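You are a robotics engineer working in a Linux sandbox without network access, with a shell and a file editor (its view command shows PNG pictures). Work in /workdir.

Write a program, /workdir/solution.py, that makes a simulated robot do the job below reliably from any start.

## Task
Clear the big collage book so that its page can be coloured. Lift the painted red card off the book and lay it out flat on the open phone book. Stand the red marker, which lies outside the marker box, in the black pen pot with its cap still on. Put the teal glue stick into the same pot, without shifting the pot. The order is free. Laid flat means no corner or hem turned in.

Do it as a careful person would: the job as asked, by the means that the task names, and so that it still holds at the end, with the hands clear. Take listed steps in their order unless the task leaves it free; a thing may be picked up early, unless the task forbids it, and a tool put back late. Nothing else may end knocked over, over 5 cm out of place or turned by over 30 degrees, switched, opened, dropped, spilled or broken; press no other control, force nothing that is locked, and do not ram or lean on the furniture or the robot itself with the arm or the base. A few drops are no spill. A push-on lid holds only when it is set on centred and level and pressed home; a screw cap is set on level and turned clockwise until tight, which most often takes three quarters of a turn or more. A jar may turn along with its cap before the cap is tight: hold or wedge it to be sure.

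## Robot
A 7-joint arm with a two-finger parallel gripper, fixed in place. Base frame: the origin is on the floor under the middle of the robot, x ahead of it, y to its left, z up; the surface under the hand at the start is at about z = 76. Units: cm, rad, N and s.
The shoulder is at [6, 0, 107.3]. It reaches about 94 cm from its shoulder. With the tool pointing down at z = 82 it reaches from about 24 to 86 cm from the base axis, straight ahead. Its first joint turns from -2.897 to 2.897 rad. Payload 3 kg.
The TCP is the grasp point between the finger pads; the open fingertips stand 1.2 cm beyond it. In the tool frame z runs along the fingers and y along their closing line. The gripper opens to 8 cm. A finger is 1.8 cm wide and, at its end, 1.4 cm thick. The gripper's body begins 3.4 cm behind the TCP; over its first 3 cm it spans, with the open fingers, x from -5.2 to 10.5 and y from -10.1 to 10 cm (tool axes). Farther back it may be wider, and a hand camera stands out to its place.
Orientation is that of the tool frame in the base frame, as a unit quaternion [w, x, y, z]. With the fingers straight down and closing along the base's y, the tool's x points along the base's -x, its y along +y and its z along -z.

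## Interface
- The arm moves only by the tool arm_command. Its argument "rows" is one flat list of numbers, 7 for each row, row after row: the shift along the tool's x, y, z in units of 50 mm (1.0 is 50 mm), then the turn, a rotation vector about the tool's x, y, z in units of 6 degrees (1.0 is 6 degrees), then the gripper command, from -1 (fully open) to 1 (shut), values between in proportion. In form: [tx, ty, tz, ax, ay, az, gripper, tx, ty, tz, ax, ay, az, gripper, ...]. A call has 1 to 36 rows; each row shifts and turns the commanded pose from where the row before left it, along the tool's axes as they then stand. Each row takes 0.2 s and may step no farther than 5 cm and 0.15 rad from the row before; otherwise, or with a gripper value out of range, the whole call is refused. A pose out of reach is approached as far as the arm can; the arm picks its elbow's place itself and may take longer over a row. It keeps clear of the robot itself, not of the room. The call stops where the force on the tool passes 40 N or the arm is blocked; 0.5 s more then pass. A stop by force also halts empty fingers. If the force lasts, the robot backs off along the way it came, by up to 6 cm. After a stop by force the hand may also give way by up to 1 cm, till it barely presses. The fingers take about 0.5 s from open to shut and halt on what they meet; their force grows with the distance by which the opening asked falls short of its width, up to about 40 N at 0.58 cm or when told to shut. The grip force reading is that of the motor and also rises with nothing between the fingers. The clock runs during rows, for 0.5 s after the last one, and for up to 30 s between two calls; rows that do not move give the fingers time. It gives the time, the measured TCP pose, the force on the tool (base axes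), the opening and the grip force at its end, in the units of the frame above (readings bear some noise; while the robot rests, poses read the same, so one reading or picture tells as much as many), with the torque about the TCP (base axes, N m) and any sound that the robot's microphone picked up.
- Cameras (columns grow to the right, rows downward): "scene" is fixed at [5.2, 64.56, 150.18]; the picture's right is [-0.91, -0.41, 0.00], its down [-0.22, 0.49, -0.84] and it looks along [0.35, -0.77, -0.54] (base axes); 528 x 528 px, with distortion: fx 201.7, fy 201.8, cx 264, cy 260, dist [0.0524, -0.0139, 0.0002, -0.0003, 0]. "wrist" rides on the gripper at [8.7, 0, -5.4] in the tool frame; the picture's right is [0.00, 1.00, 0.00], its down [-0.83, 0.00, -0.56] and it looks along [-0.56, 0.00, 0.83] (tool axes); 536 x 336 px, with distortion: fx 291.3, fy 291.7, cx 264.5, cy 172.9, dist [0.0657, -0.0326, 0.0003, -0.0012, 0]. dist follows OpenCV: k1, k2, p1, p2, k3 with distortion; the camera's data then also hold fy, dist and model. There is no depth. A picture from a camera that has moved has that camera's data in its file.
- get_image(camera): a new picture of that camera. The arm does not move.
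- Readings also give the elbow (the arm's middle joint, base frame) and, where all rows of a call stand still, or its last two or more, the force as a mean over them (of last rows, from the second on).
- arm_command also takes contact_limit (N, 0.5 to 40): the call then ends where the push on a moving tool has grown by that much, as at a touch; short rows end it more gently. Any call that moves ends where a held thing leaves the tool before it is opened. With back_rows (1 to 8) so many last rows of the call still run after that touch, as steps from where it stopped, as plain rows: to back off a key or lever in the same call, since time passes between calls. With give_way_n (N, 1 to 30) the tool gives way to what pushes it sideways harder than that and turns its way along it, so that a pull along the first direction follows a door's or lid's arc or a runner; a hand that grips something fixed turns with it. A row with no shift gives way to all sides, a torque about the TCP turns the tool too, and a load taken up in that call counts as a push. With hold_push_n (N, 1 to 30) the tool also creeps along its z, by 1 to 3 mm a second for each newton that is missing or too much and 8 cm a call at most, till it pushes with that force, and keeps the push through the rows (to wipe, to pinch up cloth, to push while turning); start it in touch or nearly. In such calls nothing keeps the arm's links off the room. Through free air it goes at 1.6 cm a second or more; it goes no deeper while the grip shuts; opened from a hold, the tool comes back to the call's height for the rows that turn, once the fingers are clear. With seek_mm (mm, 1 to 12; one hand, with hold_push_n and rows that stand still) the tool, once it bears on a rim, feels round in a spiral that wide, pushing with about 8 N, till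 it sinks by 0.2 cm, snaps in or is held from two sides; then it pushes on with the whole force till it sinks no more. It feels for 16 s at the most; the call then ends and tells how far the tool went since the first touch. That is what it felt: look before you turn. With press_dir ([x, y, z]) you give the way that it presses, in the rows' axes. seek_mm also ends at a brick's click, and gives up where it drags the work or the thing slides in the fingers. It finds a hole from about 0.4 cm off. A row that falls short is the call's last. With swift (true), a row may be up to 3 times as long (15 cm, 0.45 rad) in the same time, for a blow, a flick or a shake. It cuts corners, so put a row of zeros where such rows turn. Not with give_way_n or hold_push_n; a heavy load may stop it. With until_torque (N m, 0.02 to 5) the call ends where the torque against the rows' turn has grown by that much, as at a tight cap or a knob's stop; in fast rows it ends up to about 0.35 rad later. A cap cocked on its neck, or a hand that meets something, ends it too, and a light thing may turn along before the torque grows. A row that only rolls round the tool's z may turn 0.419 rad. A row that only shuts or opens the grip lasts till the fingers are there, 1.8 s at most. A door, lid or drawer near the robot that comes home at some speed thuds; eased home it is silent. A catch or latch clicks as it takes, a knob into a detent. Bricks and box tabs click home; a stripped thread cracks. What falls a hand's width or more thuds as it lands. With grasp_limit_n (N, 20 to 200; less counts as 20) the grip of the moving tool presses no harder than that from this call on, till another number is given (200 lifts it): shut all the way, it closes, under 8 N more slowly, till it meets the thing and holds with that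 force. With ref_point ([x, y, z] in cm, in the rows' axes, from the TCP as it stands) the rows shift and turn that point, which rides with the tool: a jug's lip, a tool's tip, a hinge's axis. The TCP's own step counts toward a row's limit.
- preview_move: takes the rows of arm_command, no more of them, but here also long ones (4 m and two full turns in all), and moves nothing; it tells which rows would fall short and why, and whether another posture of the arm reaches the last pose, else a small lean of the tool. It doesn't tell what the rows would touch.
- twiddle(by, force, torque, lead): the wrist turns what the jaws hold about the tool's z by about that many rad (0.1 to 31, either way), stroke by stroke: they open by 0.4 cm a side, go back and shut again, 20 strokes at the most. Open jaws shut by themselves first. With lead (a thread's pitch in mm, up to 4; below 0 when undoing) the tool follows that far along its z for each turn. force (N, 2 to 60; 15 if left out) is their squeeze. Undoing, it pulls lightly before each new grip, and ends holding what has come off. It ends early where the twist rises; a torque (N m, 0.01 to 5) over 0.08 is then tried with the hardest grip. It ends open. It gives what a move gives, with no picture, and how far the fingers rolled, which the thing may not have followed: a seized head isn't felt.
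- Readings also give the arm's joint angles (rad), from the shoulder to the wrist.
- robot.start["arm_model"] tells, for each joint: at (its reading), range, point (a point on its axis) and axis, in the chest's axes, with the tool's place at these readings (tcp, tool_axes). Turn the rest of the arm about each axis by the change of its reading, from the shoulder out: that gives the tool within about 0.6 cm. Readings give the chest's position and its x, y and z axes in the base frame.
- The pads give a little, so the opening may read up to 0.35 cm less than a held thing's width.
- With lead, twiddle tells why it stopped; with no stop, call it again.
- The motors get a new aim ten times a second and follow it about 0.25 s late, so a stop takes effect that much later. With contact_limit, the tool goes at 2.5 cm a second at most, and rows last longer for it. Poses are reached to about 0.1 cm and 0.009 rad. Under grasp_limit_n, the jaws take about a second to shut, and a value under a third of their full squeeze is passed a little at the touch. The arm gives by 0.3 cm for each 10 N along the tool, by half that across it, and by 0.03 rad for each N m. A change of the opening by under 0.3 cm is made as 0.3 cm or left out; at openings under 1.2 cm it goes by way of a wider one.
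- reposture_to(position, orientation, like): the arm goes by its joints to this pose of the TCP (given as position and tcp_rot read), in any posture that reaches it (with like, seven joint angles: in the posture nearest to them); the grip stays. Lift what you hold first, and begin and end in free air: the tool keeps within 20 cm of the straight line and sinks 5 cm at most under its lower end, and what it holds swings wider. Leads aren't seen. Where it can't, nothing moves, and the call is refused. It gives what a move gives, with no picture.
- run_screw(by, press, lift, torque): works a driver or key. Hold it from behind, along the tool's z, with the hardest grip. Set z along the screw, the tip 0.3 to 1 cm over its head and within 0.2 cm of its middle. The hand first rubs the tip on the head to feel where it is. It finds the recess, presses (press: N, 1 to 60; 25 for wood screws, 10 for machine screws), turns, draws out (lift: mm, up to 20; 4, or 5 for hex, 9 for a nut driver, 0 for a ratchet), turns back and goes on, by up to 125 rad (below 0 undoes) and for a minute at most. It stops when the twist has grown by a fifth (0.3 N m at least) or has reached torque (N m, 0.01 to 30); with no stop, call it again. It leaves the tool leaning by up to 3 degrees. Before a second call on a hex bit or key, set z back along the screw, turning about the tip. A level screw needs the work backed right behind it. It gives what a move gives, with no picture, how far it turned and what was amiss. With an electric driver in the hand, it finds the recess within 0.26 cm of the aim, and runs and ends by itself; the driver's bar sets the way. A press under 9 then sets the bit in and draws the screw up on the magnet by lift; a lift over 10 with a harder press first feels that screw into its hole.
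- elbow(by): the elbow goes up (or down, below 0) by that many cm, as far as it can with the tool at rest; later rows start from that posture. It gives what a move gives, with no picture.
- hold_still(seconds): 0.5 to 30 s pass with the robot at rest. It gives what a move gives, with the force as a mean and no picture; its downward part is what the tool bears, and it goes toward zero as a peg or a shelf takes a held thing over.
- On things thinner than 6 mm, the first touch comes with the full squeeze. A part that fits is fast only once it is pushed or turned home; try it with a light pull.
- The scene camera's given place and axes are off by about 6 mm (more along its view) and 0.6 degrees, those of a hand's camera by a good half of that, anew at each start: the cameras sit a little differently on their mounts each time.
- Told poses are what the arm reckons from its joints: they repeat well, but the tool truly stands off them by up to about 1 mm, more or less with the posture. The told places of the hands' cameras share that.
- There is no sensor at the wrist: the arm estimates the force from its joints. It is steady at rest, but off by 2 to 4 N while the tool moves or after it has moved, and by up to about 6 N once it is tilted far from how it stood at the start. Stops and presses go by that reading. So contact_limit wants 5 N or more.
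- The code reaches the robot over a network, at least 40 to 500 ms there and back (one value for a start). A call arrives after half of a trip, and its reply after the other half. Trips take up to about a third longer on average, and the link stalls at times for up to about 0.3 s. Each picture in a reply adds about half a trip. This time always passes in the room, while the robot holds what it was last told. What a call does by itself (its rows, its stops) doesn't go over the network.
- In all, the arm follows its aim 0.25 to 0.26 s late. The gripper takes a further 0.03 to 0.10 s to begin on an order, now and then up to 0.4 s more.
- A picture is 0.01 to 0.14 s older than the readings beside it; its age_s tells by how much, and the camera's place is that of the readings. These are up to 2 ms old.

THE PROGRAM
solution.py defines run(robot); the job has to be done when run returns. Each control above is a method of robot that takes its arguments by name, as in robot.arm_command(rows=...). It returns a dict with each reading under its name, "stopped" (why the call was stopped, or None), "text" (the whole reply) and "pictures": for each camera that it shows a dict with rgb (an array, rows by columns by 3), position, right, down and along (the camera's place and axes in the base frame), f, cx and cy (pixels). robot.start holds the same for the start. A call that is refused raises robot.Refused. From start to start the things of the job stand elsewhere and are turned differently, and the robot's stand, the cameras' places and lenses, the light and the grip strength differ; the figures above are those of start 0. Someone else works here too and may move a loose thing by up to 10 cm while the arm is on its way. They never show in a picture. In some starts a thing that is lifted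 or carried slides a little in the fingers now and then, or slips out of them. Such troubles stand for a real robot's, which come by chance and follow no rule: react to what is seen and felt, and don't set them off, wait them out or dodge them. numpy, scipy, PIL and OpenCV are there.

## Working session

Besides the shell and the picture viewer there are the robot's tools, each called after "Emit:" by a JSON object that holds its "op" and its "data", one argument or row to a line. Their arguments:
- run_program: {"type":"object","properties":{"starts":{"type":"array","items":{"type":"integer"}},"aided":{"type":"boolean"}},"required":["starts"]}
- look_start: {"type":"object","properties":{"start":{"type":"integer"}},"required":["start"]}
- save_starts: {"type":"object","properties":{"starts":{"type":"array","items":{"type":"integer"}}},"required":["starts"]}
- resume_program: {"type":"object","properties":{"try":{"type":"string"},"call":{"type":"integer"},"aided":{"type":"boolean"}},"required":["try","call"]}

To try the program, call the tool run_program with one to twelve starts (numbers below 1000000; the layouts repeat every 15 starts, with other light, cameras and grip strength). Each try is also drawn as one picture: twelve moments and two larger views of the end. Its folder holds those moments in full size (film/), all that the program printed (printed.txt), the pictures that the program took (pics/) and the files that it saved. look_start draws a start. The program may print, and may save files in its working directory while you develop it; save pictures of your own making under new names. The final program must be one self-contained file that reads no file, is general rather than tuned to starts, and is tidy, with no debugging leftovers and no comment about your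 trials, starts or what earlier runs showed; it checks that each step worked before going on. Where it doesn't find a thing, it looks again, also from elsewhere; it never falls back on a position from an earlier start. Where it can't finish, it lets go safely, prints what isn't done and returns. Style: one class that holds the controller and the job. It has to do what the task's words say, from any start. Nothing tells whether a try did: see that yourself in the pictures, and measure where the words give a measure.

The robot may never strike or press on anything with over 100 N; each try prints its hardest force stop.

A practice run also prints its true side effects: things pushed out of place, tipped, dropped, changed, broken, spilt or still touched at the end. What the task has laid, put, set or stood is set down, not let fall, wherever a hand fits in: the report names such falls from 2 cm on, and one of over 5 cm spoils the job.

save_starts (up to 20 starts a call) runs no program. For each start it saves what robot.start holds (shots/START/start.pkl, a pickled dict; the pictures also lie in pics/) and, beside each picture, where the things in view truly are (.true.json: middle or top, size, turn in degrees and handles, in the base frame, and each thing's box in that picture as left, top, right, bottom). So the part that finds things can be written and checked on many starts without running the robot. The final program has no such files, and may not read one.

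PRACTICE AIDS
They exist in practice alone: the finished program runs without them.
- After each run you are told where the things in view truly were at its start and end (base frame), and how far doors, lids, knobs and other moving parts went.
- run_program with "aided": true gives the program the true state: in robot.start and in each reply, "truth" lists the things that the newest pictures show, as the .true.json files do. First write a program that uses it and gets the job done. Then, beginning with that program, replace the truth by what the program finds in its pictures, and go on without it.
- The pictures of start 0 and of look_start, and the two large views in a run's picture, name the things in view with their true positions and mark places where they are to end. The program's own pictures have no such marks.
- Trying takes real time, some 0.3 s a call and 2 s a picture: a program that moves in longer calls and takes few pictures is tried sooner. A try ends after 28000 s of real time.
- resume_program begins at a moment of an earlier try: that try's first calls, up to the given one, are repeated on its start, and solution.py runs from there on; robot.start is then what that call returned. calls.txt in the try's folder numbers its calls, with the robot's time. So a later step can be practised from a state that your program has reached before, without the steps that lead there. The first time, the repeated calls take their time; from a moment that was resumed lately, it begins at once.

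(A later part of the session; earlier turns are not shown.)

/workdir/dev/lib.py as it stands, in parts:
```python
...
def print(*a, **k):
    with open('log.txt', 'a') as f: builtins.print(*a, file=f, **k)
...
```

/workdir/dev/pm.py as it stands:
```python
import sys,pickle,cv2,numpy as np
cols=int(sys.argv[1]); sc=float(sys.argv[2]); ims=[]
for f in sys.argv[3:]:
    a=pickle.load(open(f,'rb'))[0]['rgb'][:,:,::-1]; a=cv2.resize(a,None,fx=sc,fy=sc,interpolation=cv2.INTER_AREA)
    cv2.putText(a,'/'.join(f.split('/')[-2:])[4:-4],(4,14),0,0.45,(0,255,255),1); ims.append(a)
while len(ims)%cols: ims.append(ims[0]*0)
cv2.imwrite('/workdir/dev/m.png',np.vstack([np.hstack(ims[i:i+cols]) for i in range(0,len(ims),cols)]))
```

Emit:
{"op": "run_program", "data": {
  "starts": [15,17,19,22,26,27],
  "aided": true
}}

```text
start 15: the program ran to its end; ended at 33 s after 29 calls; force stops 0; side effects: none; picture: runs/018_start15/film.png
truly, at the start (base frame, cm): painted red card middle [70.0, 23.2, 78.2], its own corners [[62.8, 33.1, 78.1], [63.0, 13.1, 78.1], [77.2, 13.3, 78.1], [77.0, 33.3, 78.1]], 100% lying open; open phone book top [70.1, -0.4, 77.0], turned -90.0 degrees; red marker middle [46.9, 40.0, 76.9], turned -87.0 degrees; pot top [32.3, 12.5, 76.4], turned -88.0 degrees; teal glue stick middle [88.6, 8.8, 77.3], turned 153.0 degrees; pen pot middle [32.3, 12.5, 80.9], turned -88.0 degrees; striped paper tape middle [64.5, -12.7, 76.7], turned -90.0 degrees; torn snippet of cream paper middle [71.9, -7.4, 77.0], its own corners [[71.2, -6.6, 77.0], [71.0, -7.7, 77.0], [72.6, -8.1, 77.0], [72.9, -7.0, 77.0]], 100% lying open; top page of the phone book middle [70.1, -0.4, 77.0], its own corners [[56.4, 9.1, 77.0], [56.1, -9.6, 77.0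], [83.8, -9.9, 77.0], [84.1, 8.7, 77.0]], 100% lying open; old phone book middle [70.5, 0.5, 77.0], turned -90.0 degrees
truly, at the end (base frame, cm): painted red card middle [70.0, 23.2, 78.2], its own corners [[62.8, 33.1, 78.1], [63.0, 13.1, 78.1], [77.2, 13.3, 78.1], [77.0, 33.3, 78.1]], 100% lying open; red marker middle [46.9, 40.0, 76.9], turned -87.0 degrees; pot top [32.3, 12.5, 76.4], turned -88.0 degrees; teal glue stick middle [88.6, 8.8, 77.3], turned 153.0 degrees; pen pot middle [32.3, 12.5, 80.9], turned -88.0 degrees; cap of the green marker middle [57.6, 35.9, 79.0], turned -179.0 degrees; cap of the blue marker middle [59.4, 36.0, 79.0], turned 0.0 degrees; cap of the red marker middle [52.0, 40.0, 77.1], turned -87.0 degrees; cap of the orange marker middle [61.2, 36.0, 79.0], turned 1.0 degrees; cap of the purple marker middle [63.2, 36.0, 79.0], turned -179.0 degrees; tuck flap of the marker box middle [66.0, 31.2, 78.8], turned to 94.0 degrees (shut 0.0, open 90.0); green marker middle [57.5, 41.0, 78.9], turned -179.0 degrees; lid of the marker box middle [66.0, 32.9, 78.4], turned to 74.0 degrees (shut 0.0, open 180.0); cap of the brown marker middle [65.0, 36.1, 79.0], turned 0.0 degrees; quilt page of the glue book middle [70.7, 23.7, 78.1], turned to -0.0 degrees (shut 0.0, open 180.0); second page of the glue book middle [70.7, 23.7, 78.0], turned to -0.0 degrees (shut 0.0, open 180.0)
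truly, parts that move: tuck flap of the marker box turns from 0 (shut) to 90 (open) degrees: 94 at the start, 94 to 94 on the way, 94 at the end; lid of the marker box turns from 0 (shut) to 180 (open) degrees: 74 at the start, 74 to 74 on the way, 74 at the end; knob of the teal glue stick turns from 0 (shut) to 720 (open) degrees: 180 at the start, 180 to 180 on the way, 180 at the end; quilt page of the glue book turns from 0 (shut) to 180 (open) degrees: -0 at the start, -0 to -0 on the way, -0 at the end; second page of the glue book turns from 0 (shut) to 180 (open) degrees: -0 at the start, -0 to -0 on the way, -0 at the end; third page of the glue book turns from 0 (shut) to 180 (open) degrees: -0 at the start, -0 to -0 on the way, -0 at the end

start 17: the program ran to its end; ended at 40 s after 27 calls; force stops 0; side effects: none; picture: runs/018_start17/film.png
truly, at the start (base frame, cm): painted red card middle [65.0, 33.2, 78.2], its own corners [[57.9, 43.1, 78.1], [58.0, 23.1, 78.1], [72.2, 23.3, 78.1], [72.0, 43.2, 78.1]], 100% lying open; open phone book top [65.1, 9.6, 77.0], turned -90.0 degrees; red marker middle [42.0, 50.0, 76.9], turned -87.0 degrees; pot top [27.3, 40.0, 76.4], turned -16.0 degrees; teal glue stick middle [83.6, 18.8, 77.3], turned 153.0 degrees; pen pot middle [27.3, 40.0, 80.9], turned -16.0 degrees; cap of the red marker middle [47.1, 50.0, 77.1], turned -87.0 degrees; cap of the green marker middle [52.6, 45.9, 79.0], turned -179.0 degrees
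truly, at the end (base frame, cm): painted red card middle [65.0, 33.2, 78.2], its own corners [[57.9, 43.1, 78.1], [58.0, 23.1, 78.1], [72.2, 23.3, 78.1], [72.0, 43.2, 78.1]], 100% lying open; open phone book top [65.1, 9.6, 77.0], turned -90.0 degrees; red marker middle [42.0, 50.0, 76.9], turned -87.0 degrees; pot top [27.3, 40.0, 76.4], turned -16.0 degrees; teal glue stick middle [83.6, 18.8, 77.3], turned 153.0 degrees; pen pot middle [27.3, 40.0, 80.9], turned -16.0 degrees; cap of the red marker middle [47.1, 50.0, 77.1], turned -87.0 degrees; cap of the green marker middle [52.6, 45.9, 79.0], turned -179.0 degrees; green marker middle [52.5, 51.0, 78.9], turned -179.0 degrees; cap of the blue marker middle [54.4, 46.0, 79.0], turned 0.0 degrees; blue marker middle [54.3, 51.1, 79.0], turned 0.0 degrees; cap of the orange marker middle [56.2, 46.0, 79.0], turned 1.0 degrees; orange marker middle [56.1, 51.1, 78.9], turned 1.0 degrees; cap of the purple marker middle [58.2, 46.0, 79.0], turned -179.0 degrees; purple marker middle [58.2, 51.1, 78.9], turned -179.0 degrees; cap of the brown marker middle [60.0, 46.1, 79.0], turned 0.0 degrees
truly, parts that move: quilt page of the glue book turns from 0 (shut) to 180 (open) degrees: -0 at the start, -0 to -0 on the way, -0 at the end; second page of the glue book turns from 0 (shut) to 180 (open) degrees: -0 at the start, -0 to -0 on the way, -0 at the end; third page of the glue book turns from 0 (shut) to 180 (open) degrees: -0 at the start, -0 to -0 on the way, -0 at the end; tuck flap of the marker box turns from 0 (shut) to 90 (open) degrees: 94 at the start, 94 to 94 on the way, 94 at the end; lid of the marker box turns from 0 (shut) to 180 (open) degrees: 74 at the start, 74 to 74 on the way, 74 at the end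; stapler arm turns from 0 (shut) to 7 (open) degrees: -0 at the start, -0 to -0 on the way, -0 at the end; knob of the teal glue stick turns from 0 (shut) to 720 (open) degrees: 180 at the start, 180 to 180 on the way, 180 at the end

start 19: the program ran to its end; ended at 45 s after 28 calls; force stops 0; side effects: none; picture: runs/018_start19/film.png
truly, at the start (base frame, cm): painted red card middle [65.0, 48.2, 78.2], its own corners [[57.8, 58.1, 78.1], [58.0, 38.1, 78.1], [72.2, 38.3, 78.1], [72.0, 58.3, 78.1]], 100% lying open; open phone book top [65.1, 24.6, 77.0], turned -90.0 degrees; red marker middle [41.9, 65.0, 76.9], turned -87.0 degrees; pot top [28.1, 29.7, 76.4], turned 25.0 degrees; teal glue stick middle [83.6, 33.8, 77.3], turned 153.0 degrees; pen pot middle [28.1, 29.7, 80.9], turned 25.0 degrees; rubber brayer middle [59.4, -23.0, 77.2], turned -90.0 degrees; roller of the brayer middle [67.0, -23.0, 77.6], turned to 0.0 degrees (shut 0.0, open 360.0)
truly, at the end (base frame, cm): painted red card middle [65.0, 48.2, 78.2], its own corners [[57.8, 58.1, 78.1], [58.0, 38.1, 78.1], [72.2, 38.3, 78.1], [72.0, 58.3, 78.1]], 100% lying open; open phone book top [65.1, 24.6, 77.0], turned -90.0 degrees; red marker middle [41.9, 65.0, 76.9], turned -87.0 degrees; pot top [28.1, 29.7, 76.4], turned 25.0 degrees; pen pot middle [28.1, 29.7, 80.9], turned 25.0 degrees; old phone book middle [65.5, 25.5, 77.0], turned -90.0 degrees; top page of the phone book middle [65.1, 24.6, 77.0], its own corners [[51.4, 34.1, 77.0], [51.1, 15.4, 77.0], [78.8, 15.1, 77.0], [79.1, 33.7, 77.0]], 100% lying open; striped paper tape middle [59.5, 12.3, 76.7], turned -90.0 degrees; tuck flap of the marker box middle [61.0, 56.2, 78.8], turned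 to 94.0 degrees (shut 0.0, open 90.0); quilt page of the glue book middle [65.7, 48.7, 78.1], turned to -0.0 degrees (shut 0.0, open 180.0); second page of the glue book middle [65.7, 48.7, 78.0], turned to -0.0 degrees (shut 0.0, open 180.0); third page of the glue book middle [65.7, 48.7, 77.9], turned to -0.0 degrees (shut 0.0, open 180.0); big glue book middle [66.3, 48.7, 77.1], turned -90.0 degrees; green cutting mat middle [69.8, 45.0, 76.1], turned -90.0 degrees
truly, parts that move: roller of the brayer turns from 0 (shut) to 360 (open) degrees: 0 at the start, 0 to 0 on the way, 0 at the end; quilt page of the glue book turns from 0 (shut) to 180 (open) degrees: -0 at the start, -0 to -0 on the way, -0 at the end; second page of the glue book turns from 0 (shut) to 180 (open) degrees: -0 at the start, -0 to -0 on the way, -0 at the end; third page of the glue book turns from 0 (shut) to 180 (open) degrees: -0 at the start, -0 to -0 on the way, -0 at the end; knob of the teal glue stick turns from 0 (shut) to 720 (open) degrees: 180 at the start, 180 to 180 on the way, 180 at the end; tuck flap of the marker box turns from 0 (shut) to 90 (open) degrees: 94 at the start, 94 to 94 on the way, 94 at the end; lid of the marker box turns from 0 (shut) to 180 (open) degrees: 74 at the start, 74 to 74 on the way, 74 at the end; stapler arm turns from 0 (shut) to 7 (open) degrees: -0 at the start, -0 to -0 on the way, -0 at the end

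start 22: the program ran to its end; ended at 32 s after 27 calls; force stops 0; side effects: none; picture: runs/018_start22/film.png
truly, at the start (base frame, cm): painted red card middle [65.0, 38.2, 78.2], its own corners [[57.9, 48.1, 78.1], [58.0, 28.1, 78.1], [72.2, 28.3, 78.1], [72.0, 48.2, 78.1]], 100% lying open; open phone book top [65.1, 14.6, 77.0], turned -90.0 degrees; red marker middle [42.0, 55.0, 76.9], turned -87.0 degrees; pot top [38.2, 45.7, 76.4], turned 68.0 degrees; teal glue stick middle [83.6, 23.8, 77.3], turned 153.0 degrees; pen pot middle [38.2, 45.7, 80.9], turned 68.0 degrees; top page of the phone book middle [65.1, 14.6, 77.0], its own corners [[51.4, 24.0, 77.0], [51.1, 5.4, 77.0], [78.8, 5.1, 77.0], [79.1, 23.7, 77.0]], 100% lying open; old phone book middle [65.5, 15.5, 77.0], turned -90.0 degrees; quilt page of the glue book middle [65.7, 38.7, 78.1], turned to -0.0 degrees (shut 0.0, open 180.0); cap of the green marker middle [52.6, 50.9, 79.0], turned -179.0 degrees; second page of the glue book middle [65.7, 38.7, 78.0], turned to -0.0 degrees (shut 0.0, open 180.0); third page of the glue book middle [65.7, 38.7, 77.9], turned to -0.0 degrees (shut 0.0, open 180.0); cap of the blue marker middle [54.4, 51.0, 79.0], turned 0.0 degrees; striped paper tape middle [59.5, 2.3, 76.7], turned -90.0 degrees; tuck flap of the marker box middle [61.0, 46.2, 78.8], turned to 94.0 degrees (shut 0.0, open 90.0); big glue book middle [66.3, 38.7, 77.1], turned -90.0 degrees
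truly, at the end (base frame, cm): painted red card middle [65.0, 38.2, 78.2], its own corners [[57.9, 48.1, 78.1], [58.0, 28.1, 78.1], [72.2, 28.3, 78.1], [72.0, 48.2, 78.1]], 100% lying open; open phone book top [65.1, 14.6, 77.0], turned -90.0 degrees; red marker middle [42.0, 55.0, 76.9], turned -87.0 degrees; pot top [38.2, 45.7, 76.4], turned 68.0 degrees; teal glue stick middle [83.6, 23.8, 77.3], turned 153.0 degrees; pen pot middle [38.2, 45.7, 80.9], turned 68.0 degrees; cap of the green marker middle [52.6, 50.9, 79.0], turned -179.0 degrees; cap of the red marker middle [47.1, 55.0, 77.1], turned -87.0 degrees; cap of the blue marker middle [54.4, 51.0, 79.0], turned 0.0 degrees; green marker middle [52.5, 56.0, 78.9], turned -179.0 degrees; blue marker middle [54.3, 56.1, 79.0], turned 0.0 degrees; cap of the orange marker middle [56.2, 51.0, 79.0], turned 1.0 degrees; orange marker middle [56.1, 56.1, 78.9], turned 1.0 degrees; cap of the purple marker middle [58.2, 51.0, 79.0], turned -179.0 degrees; purple marker middle [58.2, 56.1, 78.9], turned -179.0 degrees; cap of the brown marker middle [60.0, 51.1, 79.0], turned 0.0 degrees
truly, parts that move: quilt page of the glue book turns from 0 (shut) to 180 (open) degrees: -0 at the start, -0 to -0 on the way, -0 at the end; second page of the glue book turns from 0 (shut) to 180 (open) degrees: -0 at the start, -0 to -0 on the way, -0 at the end; third page of the glue book turns from 0 (shut) to 180 (open) degrees: -0 at the start, -0 to -0 on the way, -0 at the end; tuck flap of the marker box turns from 0 (shut) to 90 (open) degrees: 94 at the start, 94 to 94 on the way, 94 at the end; lid of the marker box turns from 0 (shut) to 180 (open) degrees: 74 at the start, 74 to 74 on the way, 74 at the end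; stapler arm turns from 0 (shut) to 7 (open) degrees: -0 at the start, -0 to -0 on the way, -0 at the end; knob of the teal glue stick turns from 0 (shut) to 720 (open) degrees: 180 at the start, 180 to 180 on the way, 180 at the end

start 26: the program ran to its end; ended at 39 s after 27 calls; force stops 0; side effects: none; picture: runs/018_start26/film.png
truly, at the start (base frame, cm): painted red card middle [65.0, 38.2, 78.2], its own corners [[57.8, 48.1, 78.1], [58.0, 28.1, 78.1], [72.2, 28.3, 78.1], [72.0, 48.3, 78.1]], 100% lying open; open phone book top [65.1, 14.6, 77.0], turned -90.0 degrees; red marker middle [41.9, 55.0, 76.9], turned -87.0 degrees; pot top [39.7, 47.5, 76.4], turned -80.0 degrees; teal glue stick middle [83.6, 23.8, 77.3], turned 153.0 degrees; pen pot middle [39.7, 47.5, 80.9], turned -80.0 degrees; cap of the green marker middle [52.6, 50.9, 79.0], turned -179.0 degrees; cap of the blue marker middle [54.4, 51.0, 79.0], turned 0.0 degrees; cap of the red marker middle [47.0, 55.0, 77.1], turned -87.0 degrees; cap of the orange marker middle [56.2, 51.0, 79.0], turned 1.0 degrees; green marker middle [52.5, 56.0, 78.9], turned -179.0 degrees; cap of the purple marker middle [58.2, 51.0, 79.0], turned -179.0 degrees; blue marker middle [54.3, 56.1, 79.0], turned 0.0 degrees; orange marker middle [56.1, 56.1, 78.9], turned 1.0 degrees; cap of the brown marker middle [60.0, 51.1, 79.0], turned 0.0 degrees; tuck flap of the marker box middle [61.0, 46.2, 78.8], turned to 94.0 degrees (shut 0.0, open 90.0)
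truly, at the end (base frame, cm): painted red card middle [65.0, 38.2, 78.2], its own corners [[57.8, 48.1, 78.1], [58.0, 28.1, 78.1], [72.2, 28.3, 78.1], [72.0, 48.3, 78.1]], 100% lying open; open phone book top [65.1, 14.6, 77.0], turned -90.0 degrees; red marker middle [41.9, 55.0, 76.9], turned -87.0 degrees; pot top [39.7, 47.5, 76.4], turned -80.0 degrees; teal glue stick middle [83.6, 23.8, 77.3], turned 153.0 degrees; pen pot middle [39.7, 47.5, 80.9], turned -80.0 degrees; cap of the green marker middle [52.6, 50.9, 79.0], turned -179.0 degrees; cap of the red marker middle [47.0, 55.0, 77.1], turned -87.0 degrees; green marker middle [52.5, 56.0, 78.9], turned -179.0 degrees; cap of the blue marker middle [54.4, 51.0, 79.0], turned 0.0 degrees; blue marker middle [54.3, 56.1, 79.0], turned 0.0 degrees; cap of the orange marker middle [56.2, 51.0, 79.0], turned 1.0 degrees; orange marker middle [56.1, 56.1, 78.9], turned 1.0 degrees; cap of the purple marker middle [58.2, 51.0, 79.0], turned -179.0 degrees; purple marker middle [58.1, 56.1, 78.9], turned -179.0 degrees; brown marker middle [59.9, 56.2, 79.0], turned 0.0 degrees
truly, parts that move: tuck flap of the marker box turns from 0 (shut) to 90 (open) degrees: 94 at the start, 94 to 94 on the way, 94 at the end; quilt page of the glue book turns from 0 (shut) to 180 (open) degrees: -0 at the start, -0 to -0 on the way, -0 at the end; second page of the glue book turns from 0 (shut) to 180 (open) degrees: -0 at the start, -0 to -0 on the way, -0 at the end; third page of the glue book turns from 0 (shut) to 180 (open) degrees: -0 at the start, -0 to -0 on the way, -0 at the end; lid of the marker box turns from 0 (shut) to 180 (open) degrees: 74 at the start, 74 to 74 on the way, 74 at the end; stapler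 arm turns from 0 (shut) to 7 (open) degrees: -0 at the start, -0 to -0 on the way, -0 at the end; knob of the teal glue stick turns from 0 (shut) to 720 (open) degrees: 180 at the start, 180 to 180 on the way, 180 at the end

start 27: the program ran to its end; ended at 35 s after 27 calls; force stops 0; side effects: none; picture: runs/018_start27/film.png
truly, at the start (base frame, cm): painted red card middle [70.0, 33.2, 78.2], its own corners [[62.9, 43.1, 78.1], [63.0, 23.1, 78.1], [77.2, 23.3, 78.1], [77.0, 43.2, 78.1]], 100% lying open; open phone book top [70.1, 9.6, 77.0], turned -90.0 degrees; red marker middle [47.0, 50.0, 76.9], turned -87.0 degrees; pot top [45.8, 15.8, 76.4], turned 27.0 degrees; teal glue stick middle [88.6, 18.8, 77.3], turned 153.0 degrees; pen pot middle [45.8, 15.8, 80.9], turned 27.0 degrees; cap of the red marker middle [52.1, 50.0, 77.1], turned -87.0 degrees
truly, at the end (base frame, cm): painted red card middle [70.0, 33.2, 78.2], its own corners [[62.9, 43.1, 78.1], [63.0, 23.1, 78.1], [77.2, 23.3, 78.1], [77.0, 43.2, 78.1]], 100% lying open; open phone book top [70.1, 9.6, 77.0], turned -90.0 degrees; red marker middle [47.0, 50.0, 76.9], turned -87.0 degrees; pot top [45.8, 15.8, 76.4], turned 27.0 degrees; teal glue stick middle [88.6, 18.8, 77.3], turned 153.0 degrees; pen pot middle [45.8, 15.8, 80.9], turned 27.0 degrees; old phone book middle [70.5, 10.5, 77.0], turned -90.0 degrees; top page of the phone book middle [70.1, 9.5, 77.0], its own corners [[56.4, 19.0, 77.0], [56.1, 0.4, 77.0], [83.8, 0.0, 77.0], [84.1, 18.7, 77.0]], 100% lying open; quilt page of the glue book middle [70.7, 33.7, 78.1], turned to -0.0 degrees (shut 0.0, open 180.0); second page of the glue book middle [70.7, 33.7, 78.0], turned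 to -0.0 degrees (shut 0.0, open 180.0); third page of the glue book middle [70.7, 33.7, 77.9], turned to -0.0 degrees (shut 0.0, open 180.0); striped paper tape middle [64.5, -2.7, 76.7], turned -90.0 degrees; big glue book middle [71.3, 33.7, 77.1], turned -90.0 degrees; torn snippet of cream paper middle [71.9, 2.6, 77.0], its own corners [[71.2, 3.4, 77.0], [71.0, 2.3, 77.0], [72.6, 1.9, 77.0], [72.9, 3.0, 77.0]], 100% lying open; tuck flap of the marker box middle [66.0, 41.2, 78.8], turned to 94.0 degrees (shut 0.0, open 90.0); cap of the green marker middle [57.6, 45.9, 79.0], turned -179.0 degrees
truly, parts that move: quilt page of the glue book turns from 0 (shut) to 180 (open) degrees: -0 at the start, -0 to -0 on the way, -0 at the end; second page of the glue book turns from 0 (shut) to 180 (open) degrees: -0 at the start, -0 to -0 on the way, -0 at the end; tuck flap of the marker box turns from 0 (shut) to 90 (open) degrees: 94 at the start, 94 to 94 on the way, 94 at the end; third page of the glue book turns from 0 (shut) to 180 (open) degrees: -0 at the start, -0 to -0 on the way, -0 at the end; lid of the marker box turns from 0 (shut) to 180 (open) degrees: 74 at the start, 74 to 74 on the way, 74 at the end; stapler arm turns from 0 (shut) to 7 (open) degrees: -0 at the start, -0 to -0 on the way, -0 at the end; knob of the teal glue stick turns from 0 (shut) to 720 (open) degrees: 180 at the start, 180 to 180 on the way, 180 at the end; front half of the glue book turns from 180 (shut) to 0 (open) degrees: -0 at the start, -0 to -0 on the way, -0 at the end
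```

```bash
cd /workdir; python3 dev/pm.py 6 0.6 runs/018_start15/*.pkl runs/018_start17/0[0189]*.pkl runs/018_start17/10*.pkl  runs/018_start19/0[0189]*.pkl runs/018_start19/10*.pkl runs/018_start26/0[019]*.pkl runs/018_start26/10*.pkl runs/018_start27/0[0167]*.pkl runs/018_start27/10*.pkl
```

```text
(no output)
```

View /workdir/dev/m.png

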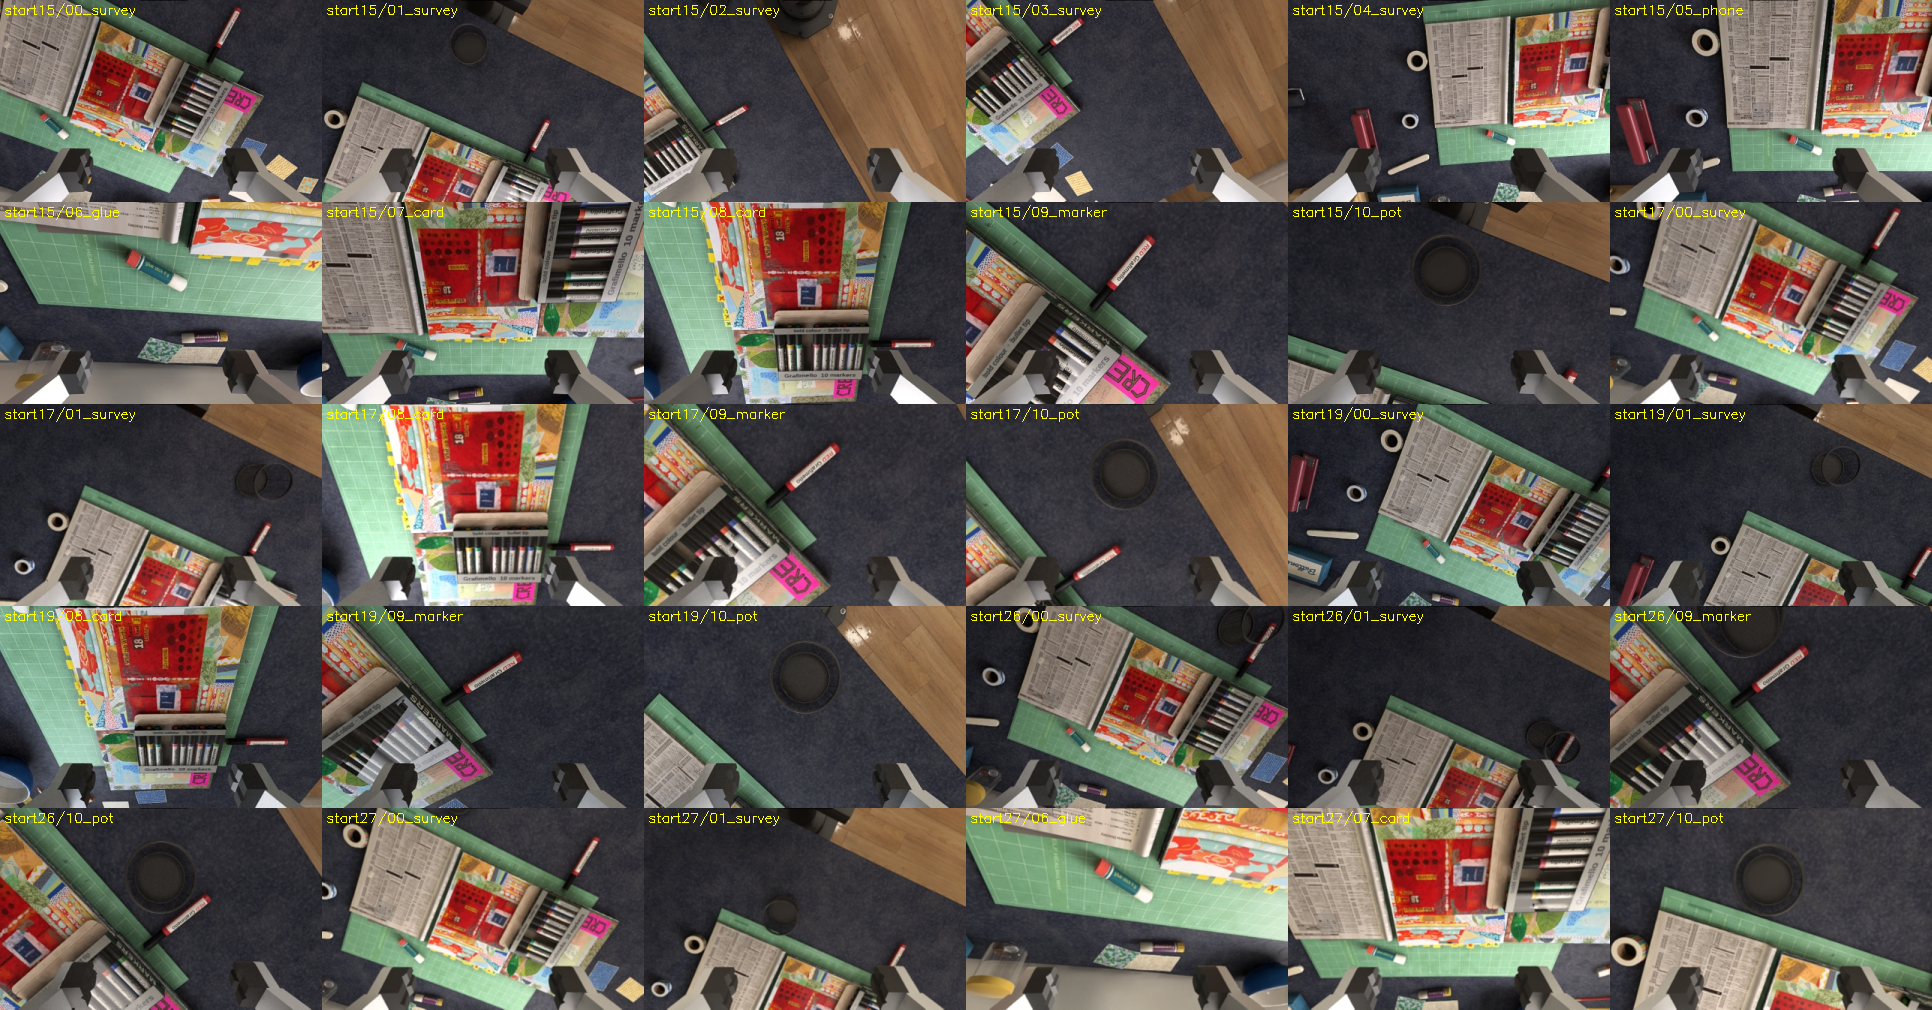

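```bash
cd /workdir; cat > dev/vis.py <<'E'
import pickle,cv2,numpy as np,glob
np.set_printoptions(precision=2,suppress=True,linewidth=170)
def proj(pic,P):
    M=np.array([pic['right'],pic['down'],pic['along']]); c=(P-np.array(pic['position']))@M.T
    x,y=c[...,0]/c[...,2],c[...,1]/c[...,2]; r=x*x+y*y; k1,k2,p1,p2,k3=pic['dist']; s=1+k1*r+k2*r*r
    return np.stack([pic['f']*(x*s+2*p1*x*y+p2*(r+2*x*x))+pic['cx'],pic['fy']*(y*s+p1*(r+2*y*y)+2*p2*x*y)+pic['cy']],-1)
def top(pic,c,hx,hy,res=0.1):
    Y,X=np.meshgrid(np.arange(hy,-hy,-res),np.arange(hx,-hx,-res)); uv=proj(pic,np.stack([X+c[0],Y+c[1],0*X+c[2]],-1)).astype(np.float32)
    return cv2.remap(pic['rgb'],uv[...,0],uv[...,1],cv2.INTER_LINEAR)
def lab(a):
    l=np.log(a.astype(np.float32)+6); return np.dstack([l.mean(2),l[...,0]-l[...,1],l[...,2]-(l[...,0]+l[...,1])/2])
def L(f): return pickle.load(open(f,'rb'))
E
cat > dev/t1.py <<'E'
from vis import *
rows=[]
for d in sorted(glob.glob('/workdir/runs/018_*')):
    pic,_,_,T=L(d+'/10_pot.pkl'); c=T['pen pot']['centre']; r=[]
    for z,p in ((85.8,pic),(76.4,L(d+'/01_survey.pkl')[0])):
        a=top(p,[c[0],c[1],z],7,7); q=lab(a); q=cv2.GaussianBlur(q,(0,0),0.8)
        r+=[np.clip(a*2.5,0,255),np.dstack([np.clip(128+(q[...,2]-np.median(q[...,2]))*500,0,255)]*3)]
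    pic=L(d+'/07_card.pkl')[0]; c=T['painted red card']['centre']; a=top(pic,c,14,16,0.2); q=lab(a)
    r+=[a,np.dstack([np.clip(q[...,1]*170,0,255)]*3),np.dstack([np.clip(128+q[...,2]*128,0,255)]*3),np.dstack([np.clip((np.log(a[...,1]+6.)-3)*100,0,255)]*3)]
    rows.append(np.hstack(r))
    s=L(d+'/00_survey.pkl')[0]; o=np.array(c)-[65,38.2,0]; o[2]=0
    m=lambda P,pc=s,h=1.:np.median(lab(top(pc,np.array(P)+o,h,h)).reshape(-1,3),0)
    print(d[-7:],'desk',m([44,40,76]),'mat',m([86,14,76.3]),'page',m([65,14,77],h=5),'card',m([65,32,78.2],h=2),'teal',m([83.6,23.8,78],h=.6),'cap',m([85.1,26.8,78],h=.5),'mk',m([36,54.8,77.3],h=.3))
cv2.imwrite('/workdir/dev/m.png',cv2.resize(np.vstack(rows).astype(np.uint8)[:,:,::-1],None,fx=1.4,fy=1.4))
E
cd dev; python3 t1.py
```

```text
start15 desk [3.9  0.02 0.13] mat [ 4.8  -0.32 -0.12] page [ 4.88  0.08 -0.1 ] card [ 3.56  2.01 -0.82] teal [ 4.29 -0.74  0.38] cap [ 5.48  0.01 -0.06] mk [ 4.28  0.98 -0.43]
start17 desk [3.98 0.02 0.11] mat [ 4.88 -0.32 -0.12] page [ 4.94  0.08 -0.1 ] card [ 3.78  1.84 -0.81] teal [ 4.67 -0.41  0.1 ] cap [ 5.32 -0.06 -0.07] mk [ 4.63  0.49 -0.29]
start19 desk [ 3.98 -0.02  0.15] mat [ 4.85 -0.33 -0.09] page [ 4.96  0.06 -0.08] card [ 3.86  1.55 -0.68] teal [ 4.39 -0.74  0.46] cap [ 5.43 -0.01 -0.01] mk [1.79 0.   0.  ]
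start22 desk [3.99 0.   0.13] mat [ 4.94 -0.31 -0.15] page [ 5.    0.08 -0.12] card [ 3.84  1.77 -0.79] teal [ 4.42 -0.86  0.49] cap [ 5.56  0.   -0.01] mk [ 5.26  0.15 -0.14]
start26 desk [3.9  0.02 0.12] mat [ 4.75 -0.3  -0.16] page [ 4.84  0.1  -0.13] card [ 3.68  1.81 -0.82] teal [ 4.29 -0.66  0.32] cap [ 5.39  0.01 -0.09] mk [ 4.79  0.18 -0.15]
start27 desk [4.15 0.02 0.06] mat [ 4.98 -0.28 -0.17] page [ 5.04  0.09 -0.15] card [ 3.85  1.81 -0.85] teal [ 4.53 -0.76  0.38] cap [ 5.55  0.   -0.04] mk [ 4.51  1.02 -0.52]
```

View /workdir/dev/m.png

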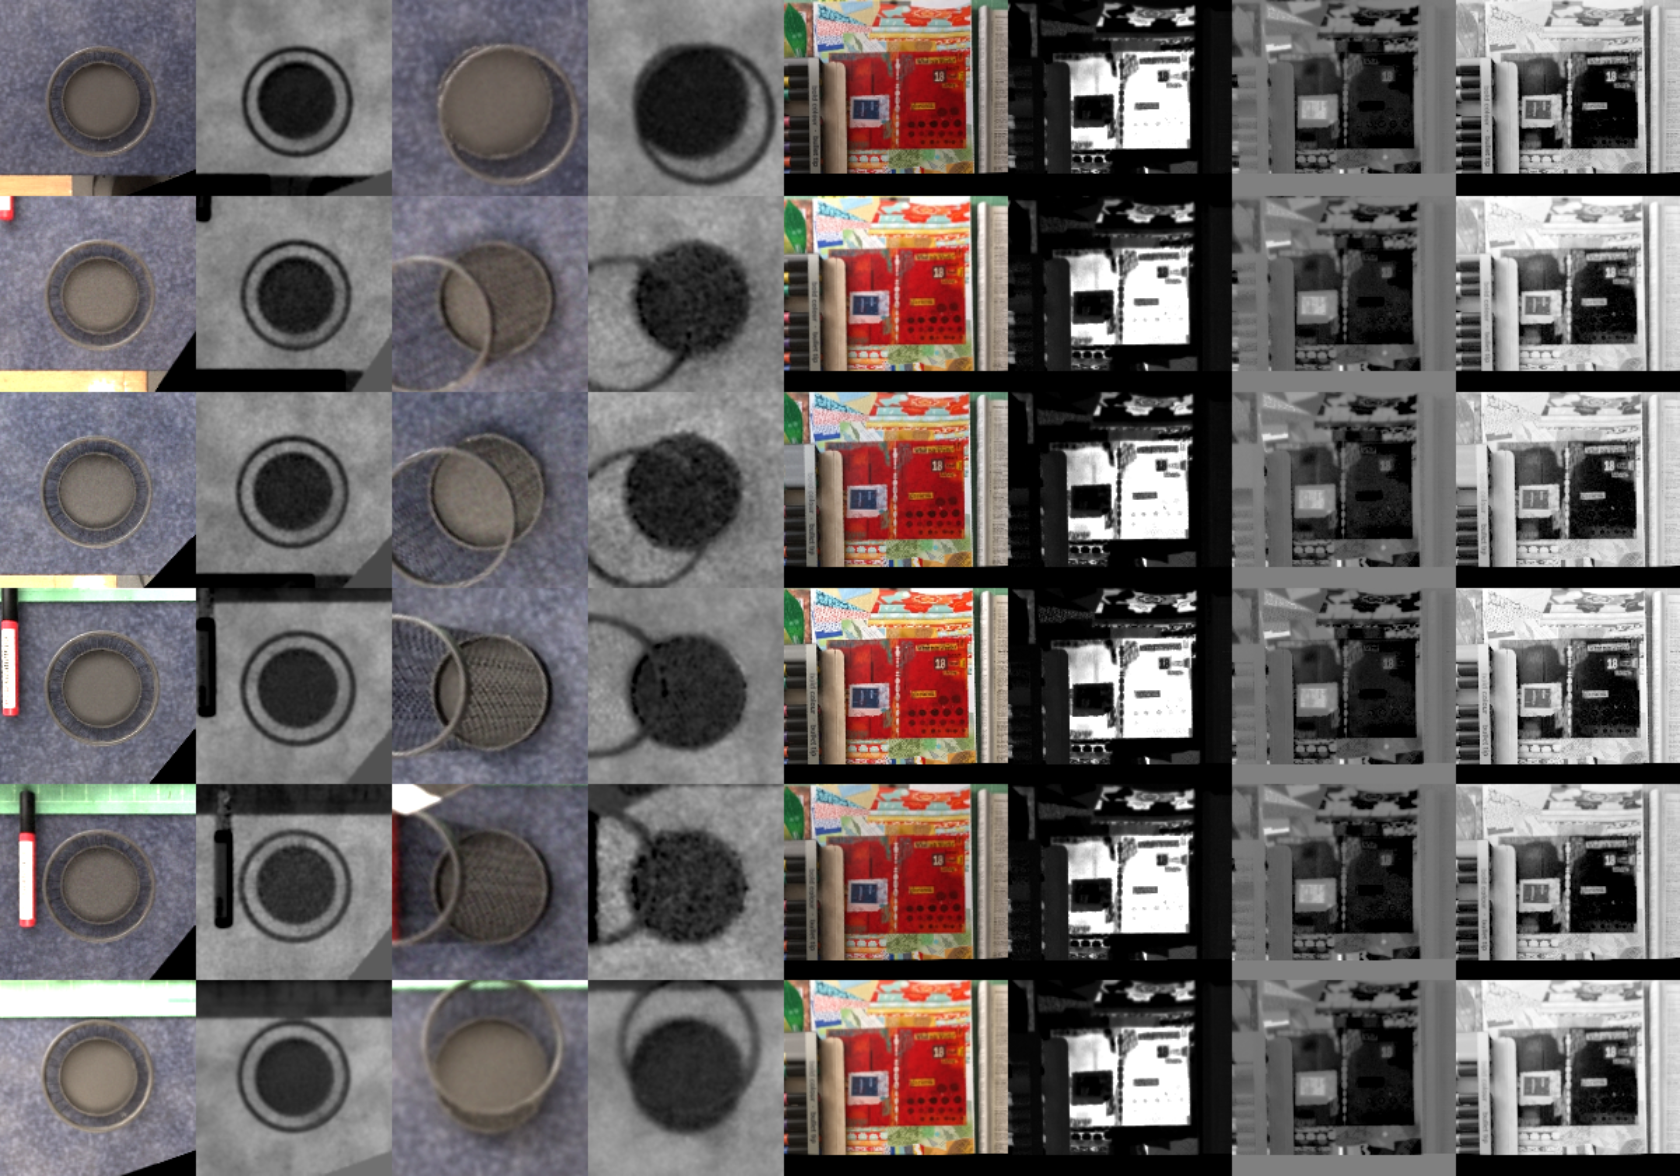

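```bash
cd /workdir/dev; cat > t2.py <<'E'
from vis import *
def grid(pic,c,hx,hy,res,st):
    a=top(pic,c,hx,hy,res)[:,:,::-1].copy()
    for x in np.arange(np.ceil((c[0]-hx)/st)*st,c[0]+hx,st):
        r=int((c[0]+hx-x)/res); cv2.line(a,(0,r),(12,r),(0,255,255)); cv2.putText(a,f'{x:g}',(14,r+4),0,.4,(0,255,255))
        for y in np.arange(np.ceil((c[1]-hy)/st)*st,c[1]+hy,st): cv2.circle(a,(int((c[1]+hy-y)/res),r),1,(255,255,0),-1)
    for y in np.arange(np.ceil((c[1]-hy)/st)*st,c[1]+hy,st):
        r=int((c[1]+hy-y)/res); cv2.line(a,(r,0),(r,12),(0,255,255)); cv2.putText(a,f'{y:g}',(r-7,24),0,.4,(0,255,255))
    return a
d='/workdir/runs/018_start22/'
A=grid(L(d+'08_card.pkl')[0],[66,41,78.2],20,19,.05,2)
B=grid(L(d+'00_survey.pkl')[0],[66,40,78.],20,39,.1,5)
C=grid(L(d+'06_glue.pkl')[0],[83.5,23.5,77.3],6,6.5,1/30,1); D=grid(L(d+'09_marker.pkl')[0],[42.5,55,76.9],8,7.8,.04,1)
im=np.zeros((800,1540,3),np.uint8); im[:800,:760]=A[:800,:760]; im[:400,760:]=B[:400,:780]; im[400:760,760:1150]=C[:360,:390]; im[400:,1150:]=D[:400,:390]
cv2.imwrite('m.png',im)
E
python3 t2.py
```

```text
(no output)
```

View /workdir/dev/m.png

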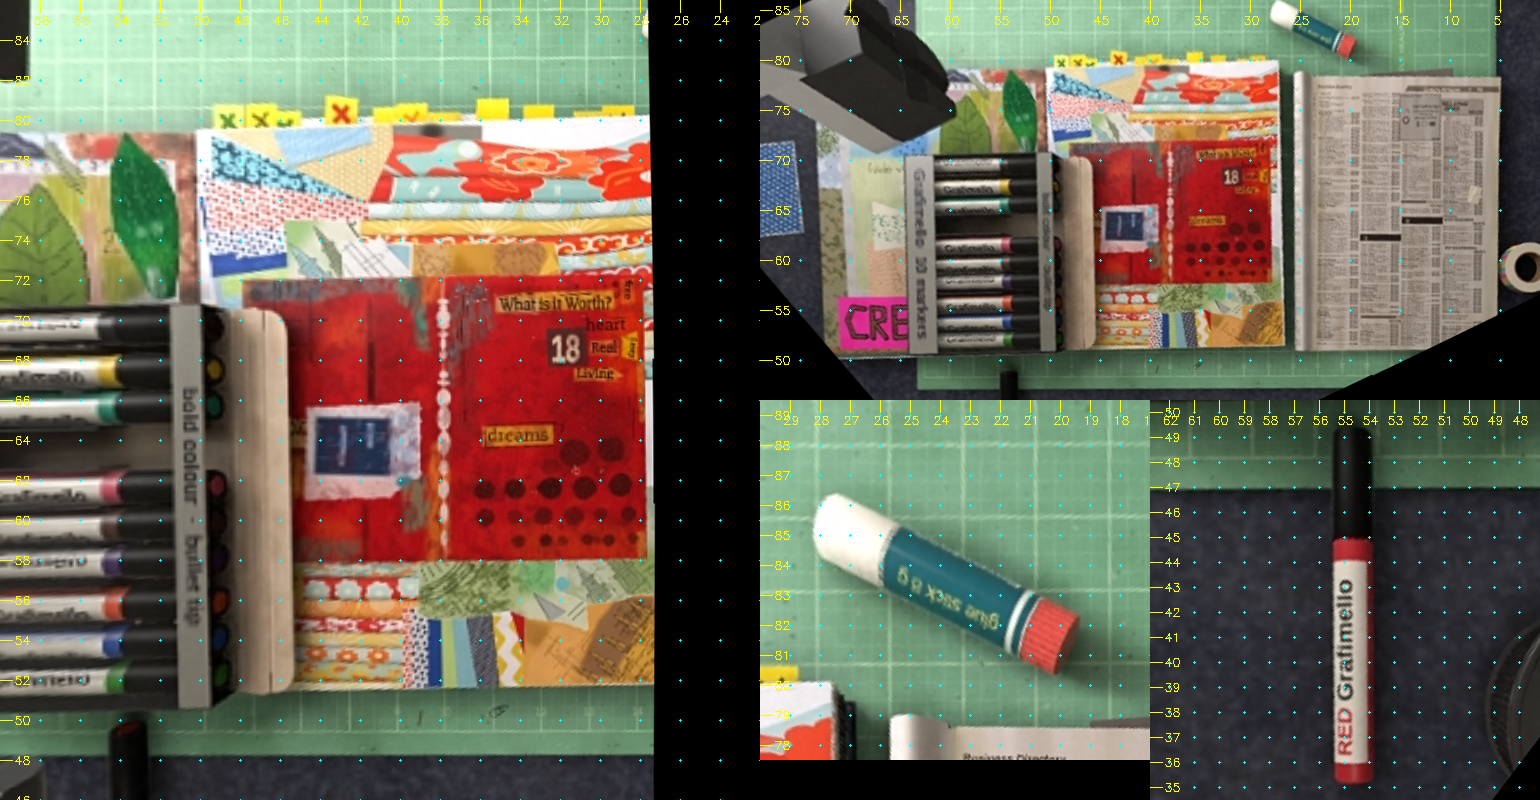

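Emit:
{"op": "save_starts", "data": {
  "starts": [30,31,32,33,34,35,36,37,38,39,40,41,42,43,44,45,46,47,48,49]
}}

```text
shots/30: start.pkl, pics/000_scene.true.json, pics/000_wrist.true.json
shots/31: start.pkl, pics/000_scene.true.json, pics/000_wrist.true.json
shots/32: start.pkl, pics/000_scene.true.json, pics/000_wrist.true.json
shots/33: start.pkl, pics/000_scene.true.json, pics/000_wrist.true.json
shots/34: start.pkl, pics/000_scene.true.json, pics/000_wrist.true.json
shots/35: start.pkl, pics/000_scene.true.json, pics/000_wrist.true.json
shots/36: start.pkl, pics/000_scene.true.json, pics/000_wrist.true.json
shots/37: start.pkl, pics/000_scene.true.json, pics/000_wrist.true.json
shots/38: start.pkl, pics/000_scene.true.json, pics/000_wrist.true.json
shots/39: start.pkl, pics/000_scene.true.json, pics/000_wrist.true.json
shots/40: start.pkl, pics/000_scene.true.json, pics/000_wrist.true.json
shots/41: start.pkl, pics/000_scene.true.json, pics/000_wrist.true.json
shots/42: start.pkl, pics/000_scene.true.json, pics/000_wrist.true.json
shots/43: start.pkl, pics/000_scene.true.json, pics/000_wrist.true.json
shots/44: start.pkl, pics/000_scene.true.json, pics/000_wrist.true.json
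shots/45: start.pkl, pics/000_scene.true.json, pics/000_wrist.true.json
shots/46: start.pkl, pics/000_scene.true.json, pics/000_wrist.true.json
shots/47: start.pkl, pics/000_scene.true.json, pics/000_wrist.true.json
shots/48: start.pkl, pics/000_scene.true.json, pics/000_wrist.true.json
shots/49: start.pkl, pics/000_scene.true.json, pics/000_wrist.true.json
```

```bash
cd /workdir/dev; cat > t3.py <<'E'
from vis import *
import json
A=[]
for d in sorted(glob.glob('/workdir/shots/*')):
    s=L(d+'/start.pkl'); pic=s['pictures']['wrist']; T={t['name']:t for t in json.load(open(d+'/pics/000_wrist.true.json'))['things']}
    q=lab(pic['rgb']); f=np.vstack([q[300:,60:110].reshape(-1,3),q[300:,430:470].reshape(-1,3)]); f=f[f[:,0]>np.percentile(f[:,0],50)]
    out=[np.median(f,0),np.median(q[:40].reshape(-1,3),0)]
    for n,k,o,h in (('open phone book','top',[-6,0,0],3),('open phone book','top',[-16,8,-.7],.8),('painted red card','centre',[-3,-6,0],2)):
        v=np.full(3,np.nan)
        if n in T:
            c=np.array(T[n][k])+o; uv=proj(pic,c)
            if 20<uv[0]<516 and 10<uv[1]<240: v=np.median(lab(top(pic,c,h,h)).reshape(-1,3),0)
        out.append(v)
    A.append(out)
A=np.array(A)
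for i,n in enumerate(['finger','desk','page','mat','card']): print(n,np.nanmin(A[:,i],0),np.nanmedian(A[:,i],0),np.nanmax(A[:,i],0),'minus finger sd',np.nanstd(A[:,i]-A[:,0],0),'sd',np.nanstd(A[:,i],0))
E
python3 t3.py
```

```text
finger [ 4.67 -0.06 -0.15] [ 5.16  0.02 -0.04] [5.53 0.09 0.06] minus finger sd [0. 0. 0.] sd [0.22 0.04 0.05]
desk [ 3.7  -0.08 -0.5 ] [ 3.9  -0.02  0.13] [4.53 0.29 0.21] minus finger sd [0.19 0.05 0.12] sd [0.16 0.06 0.12]
page [ 4.78  0.01 -0.19] [ 4.97  0.06 -0.11] [ 5.12  0.14 -0.03] minus finger sd [0.2  0.02 0.04] sd [0.09 0.03 0.04]
mat [ 4.4  -0.38 -0.18] [ 4.72 -0.3  -0.1 ] [ 4.99 -0.22 -0.01] minus finger sd [0.25 0.04 0.04] sd [0.13 0.04 0.04]
card [ 3.67  0.48 -0.9 ] [ 3.99  1.42 -0.66] [ 4.85  1.75 -0.22] minus finger sd [0.48 0.44 0.22] sd [0.37 0.43 0.22]
```

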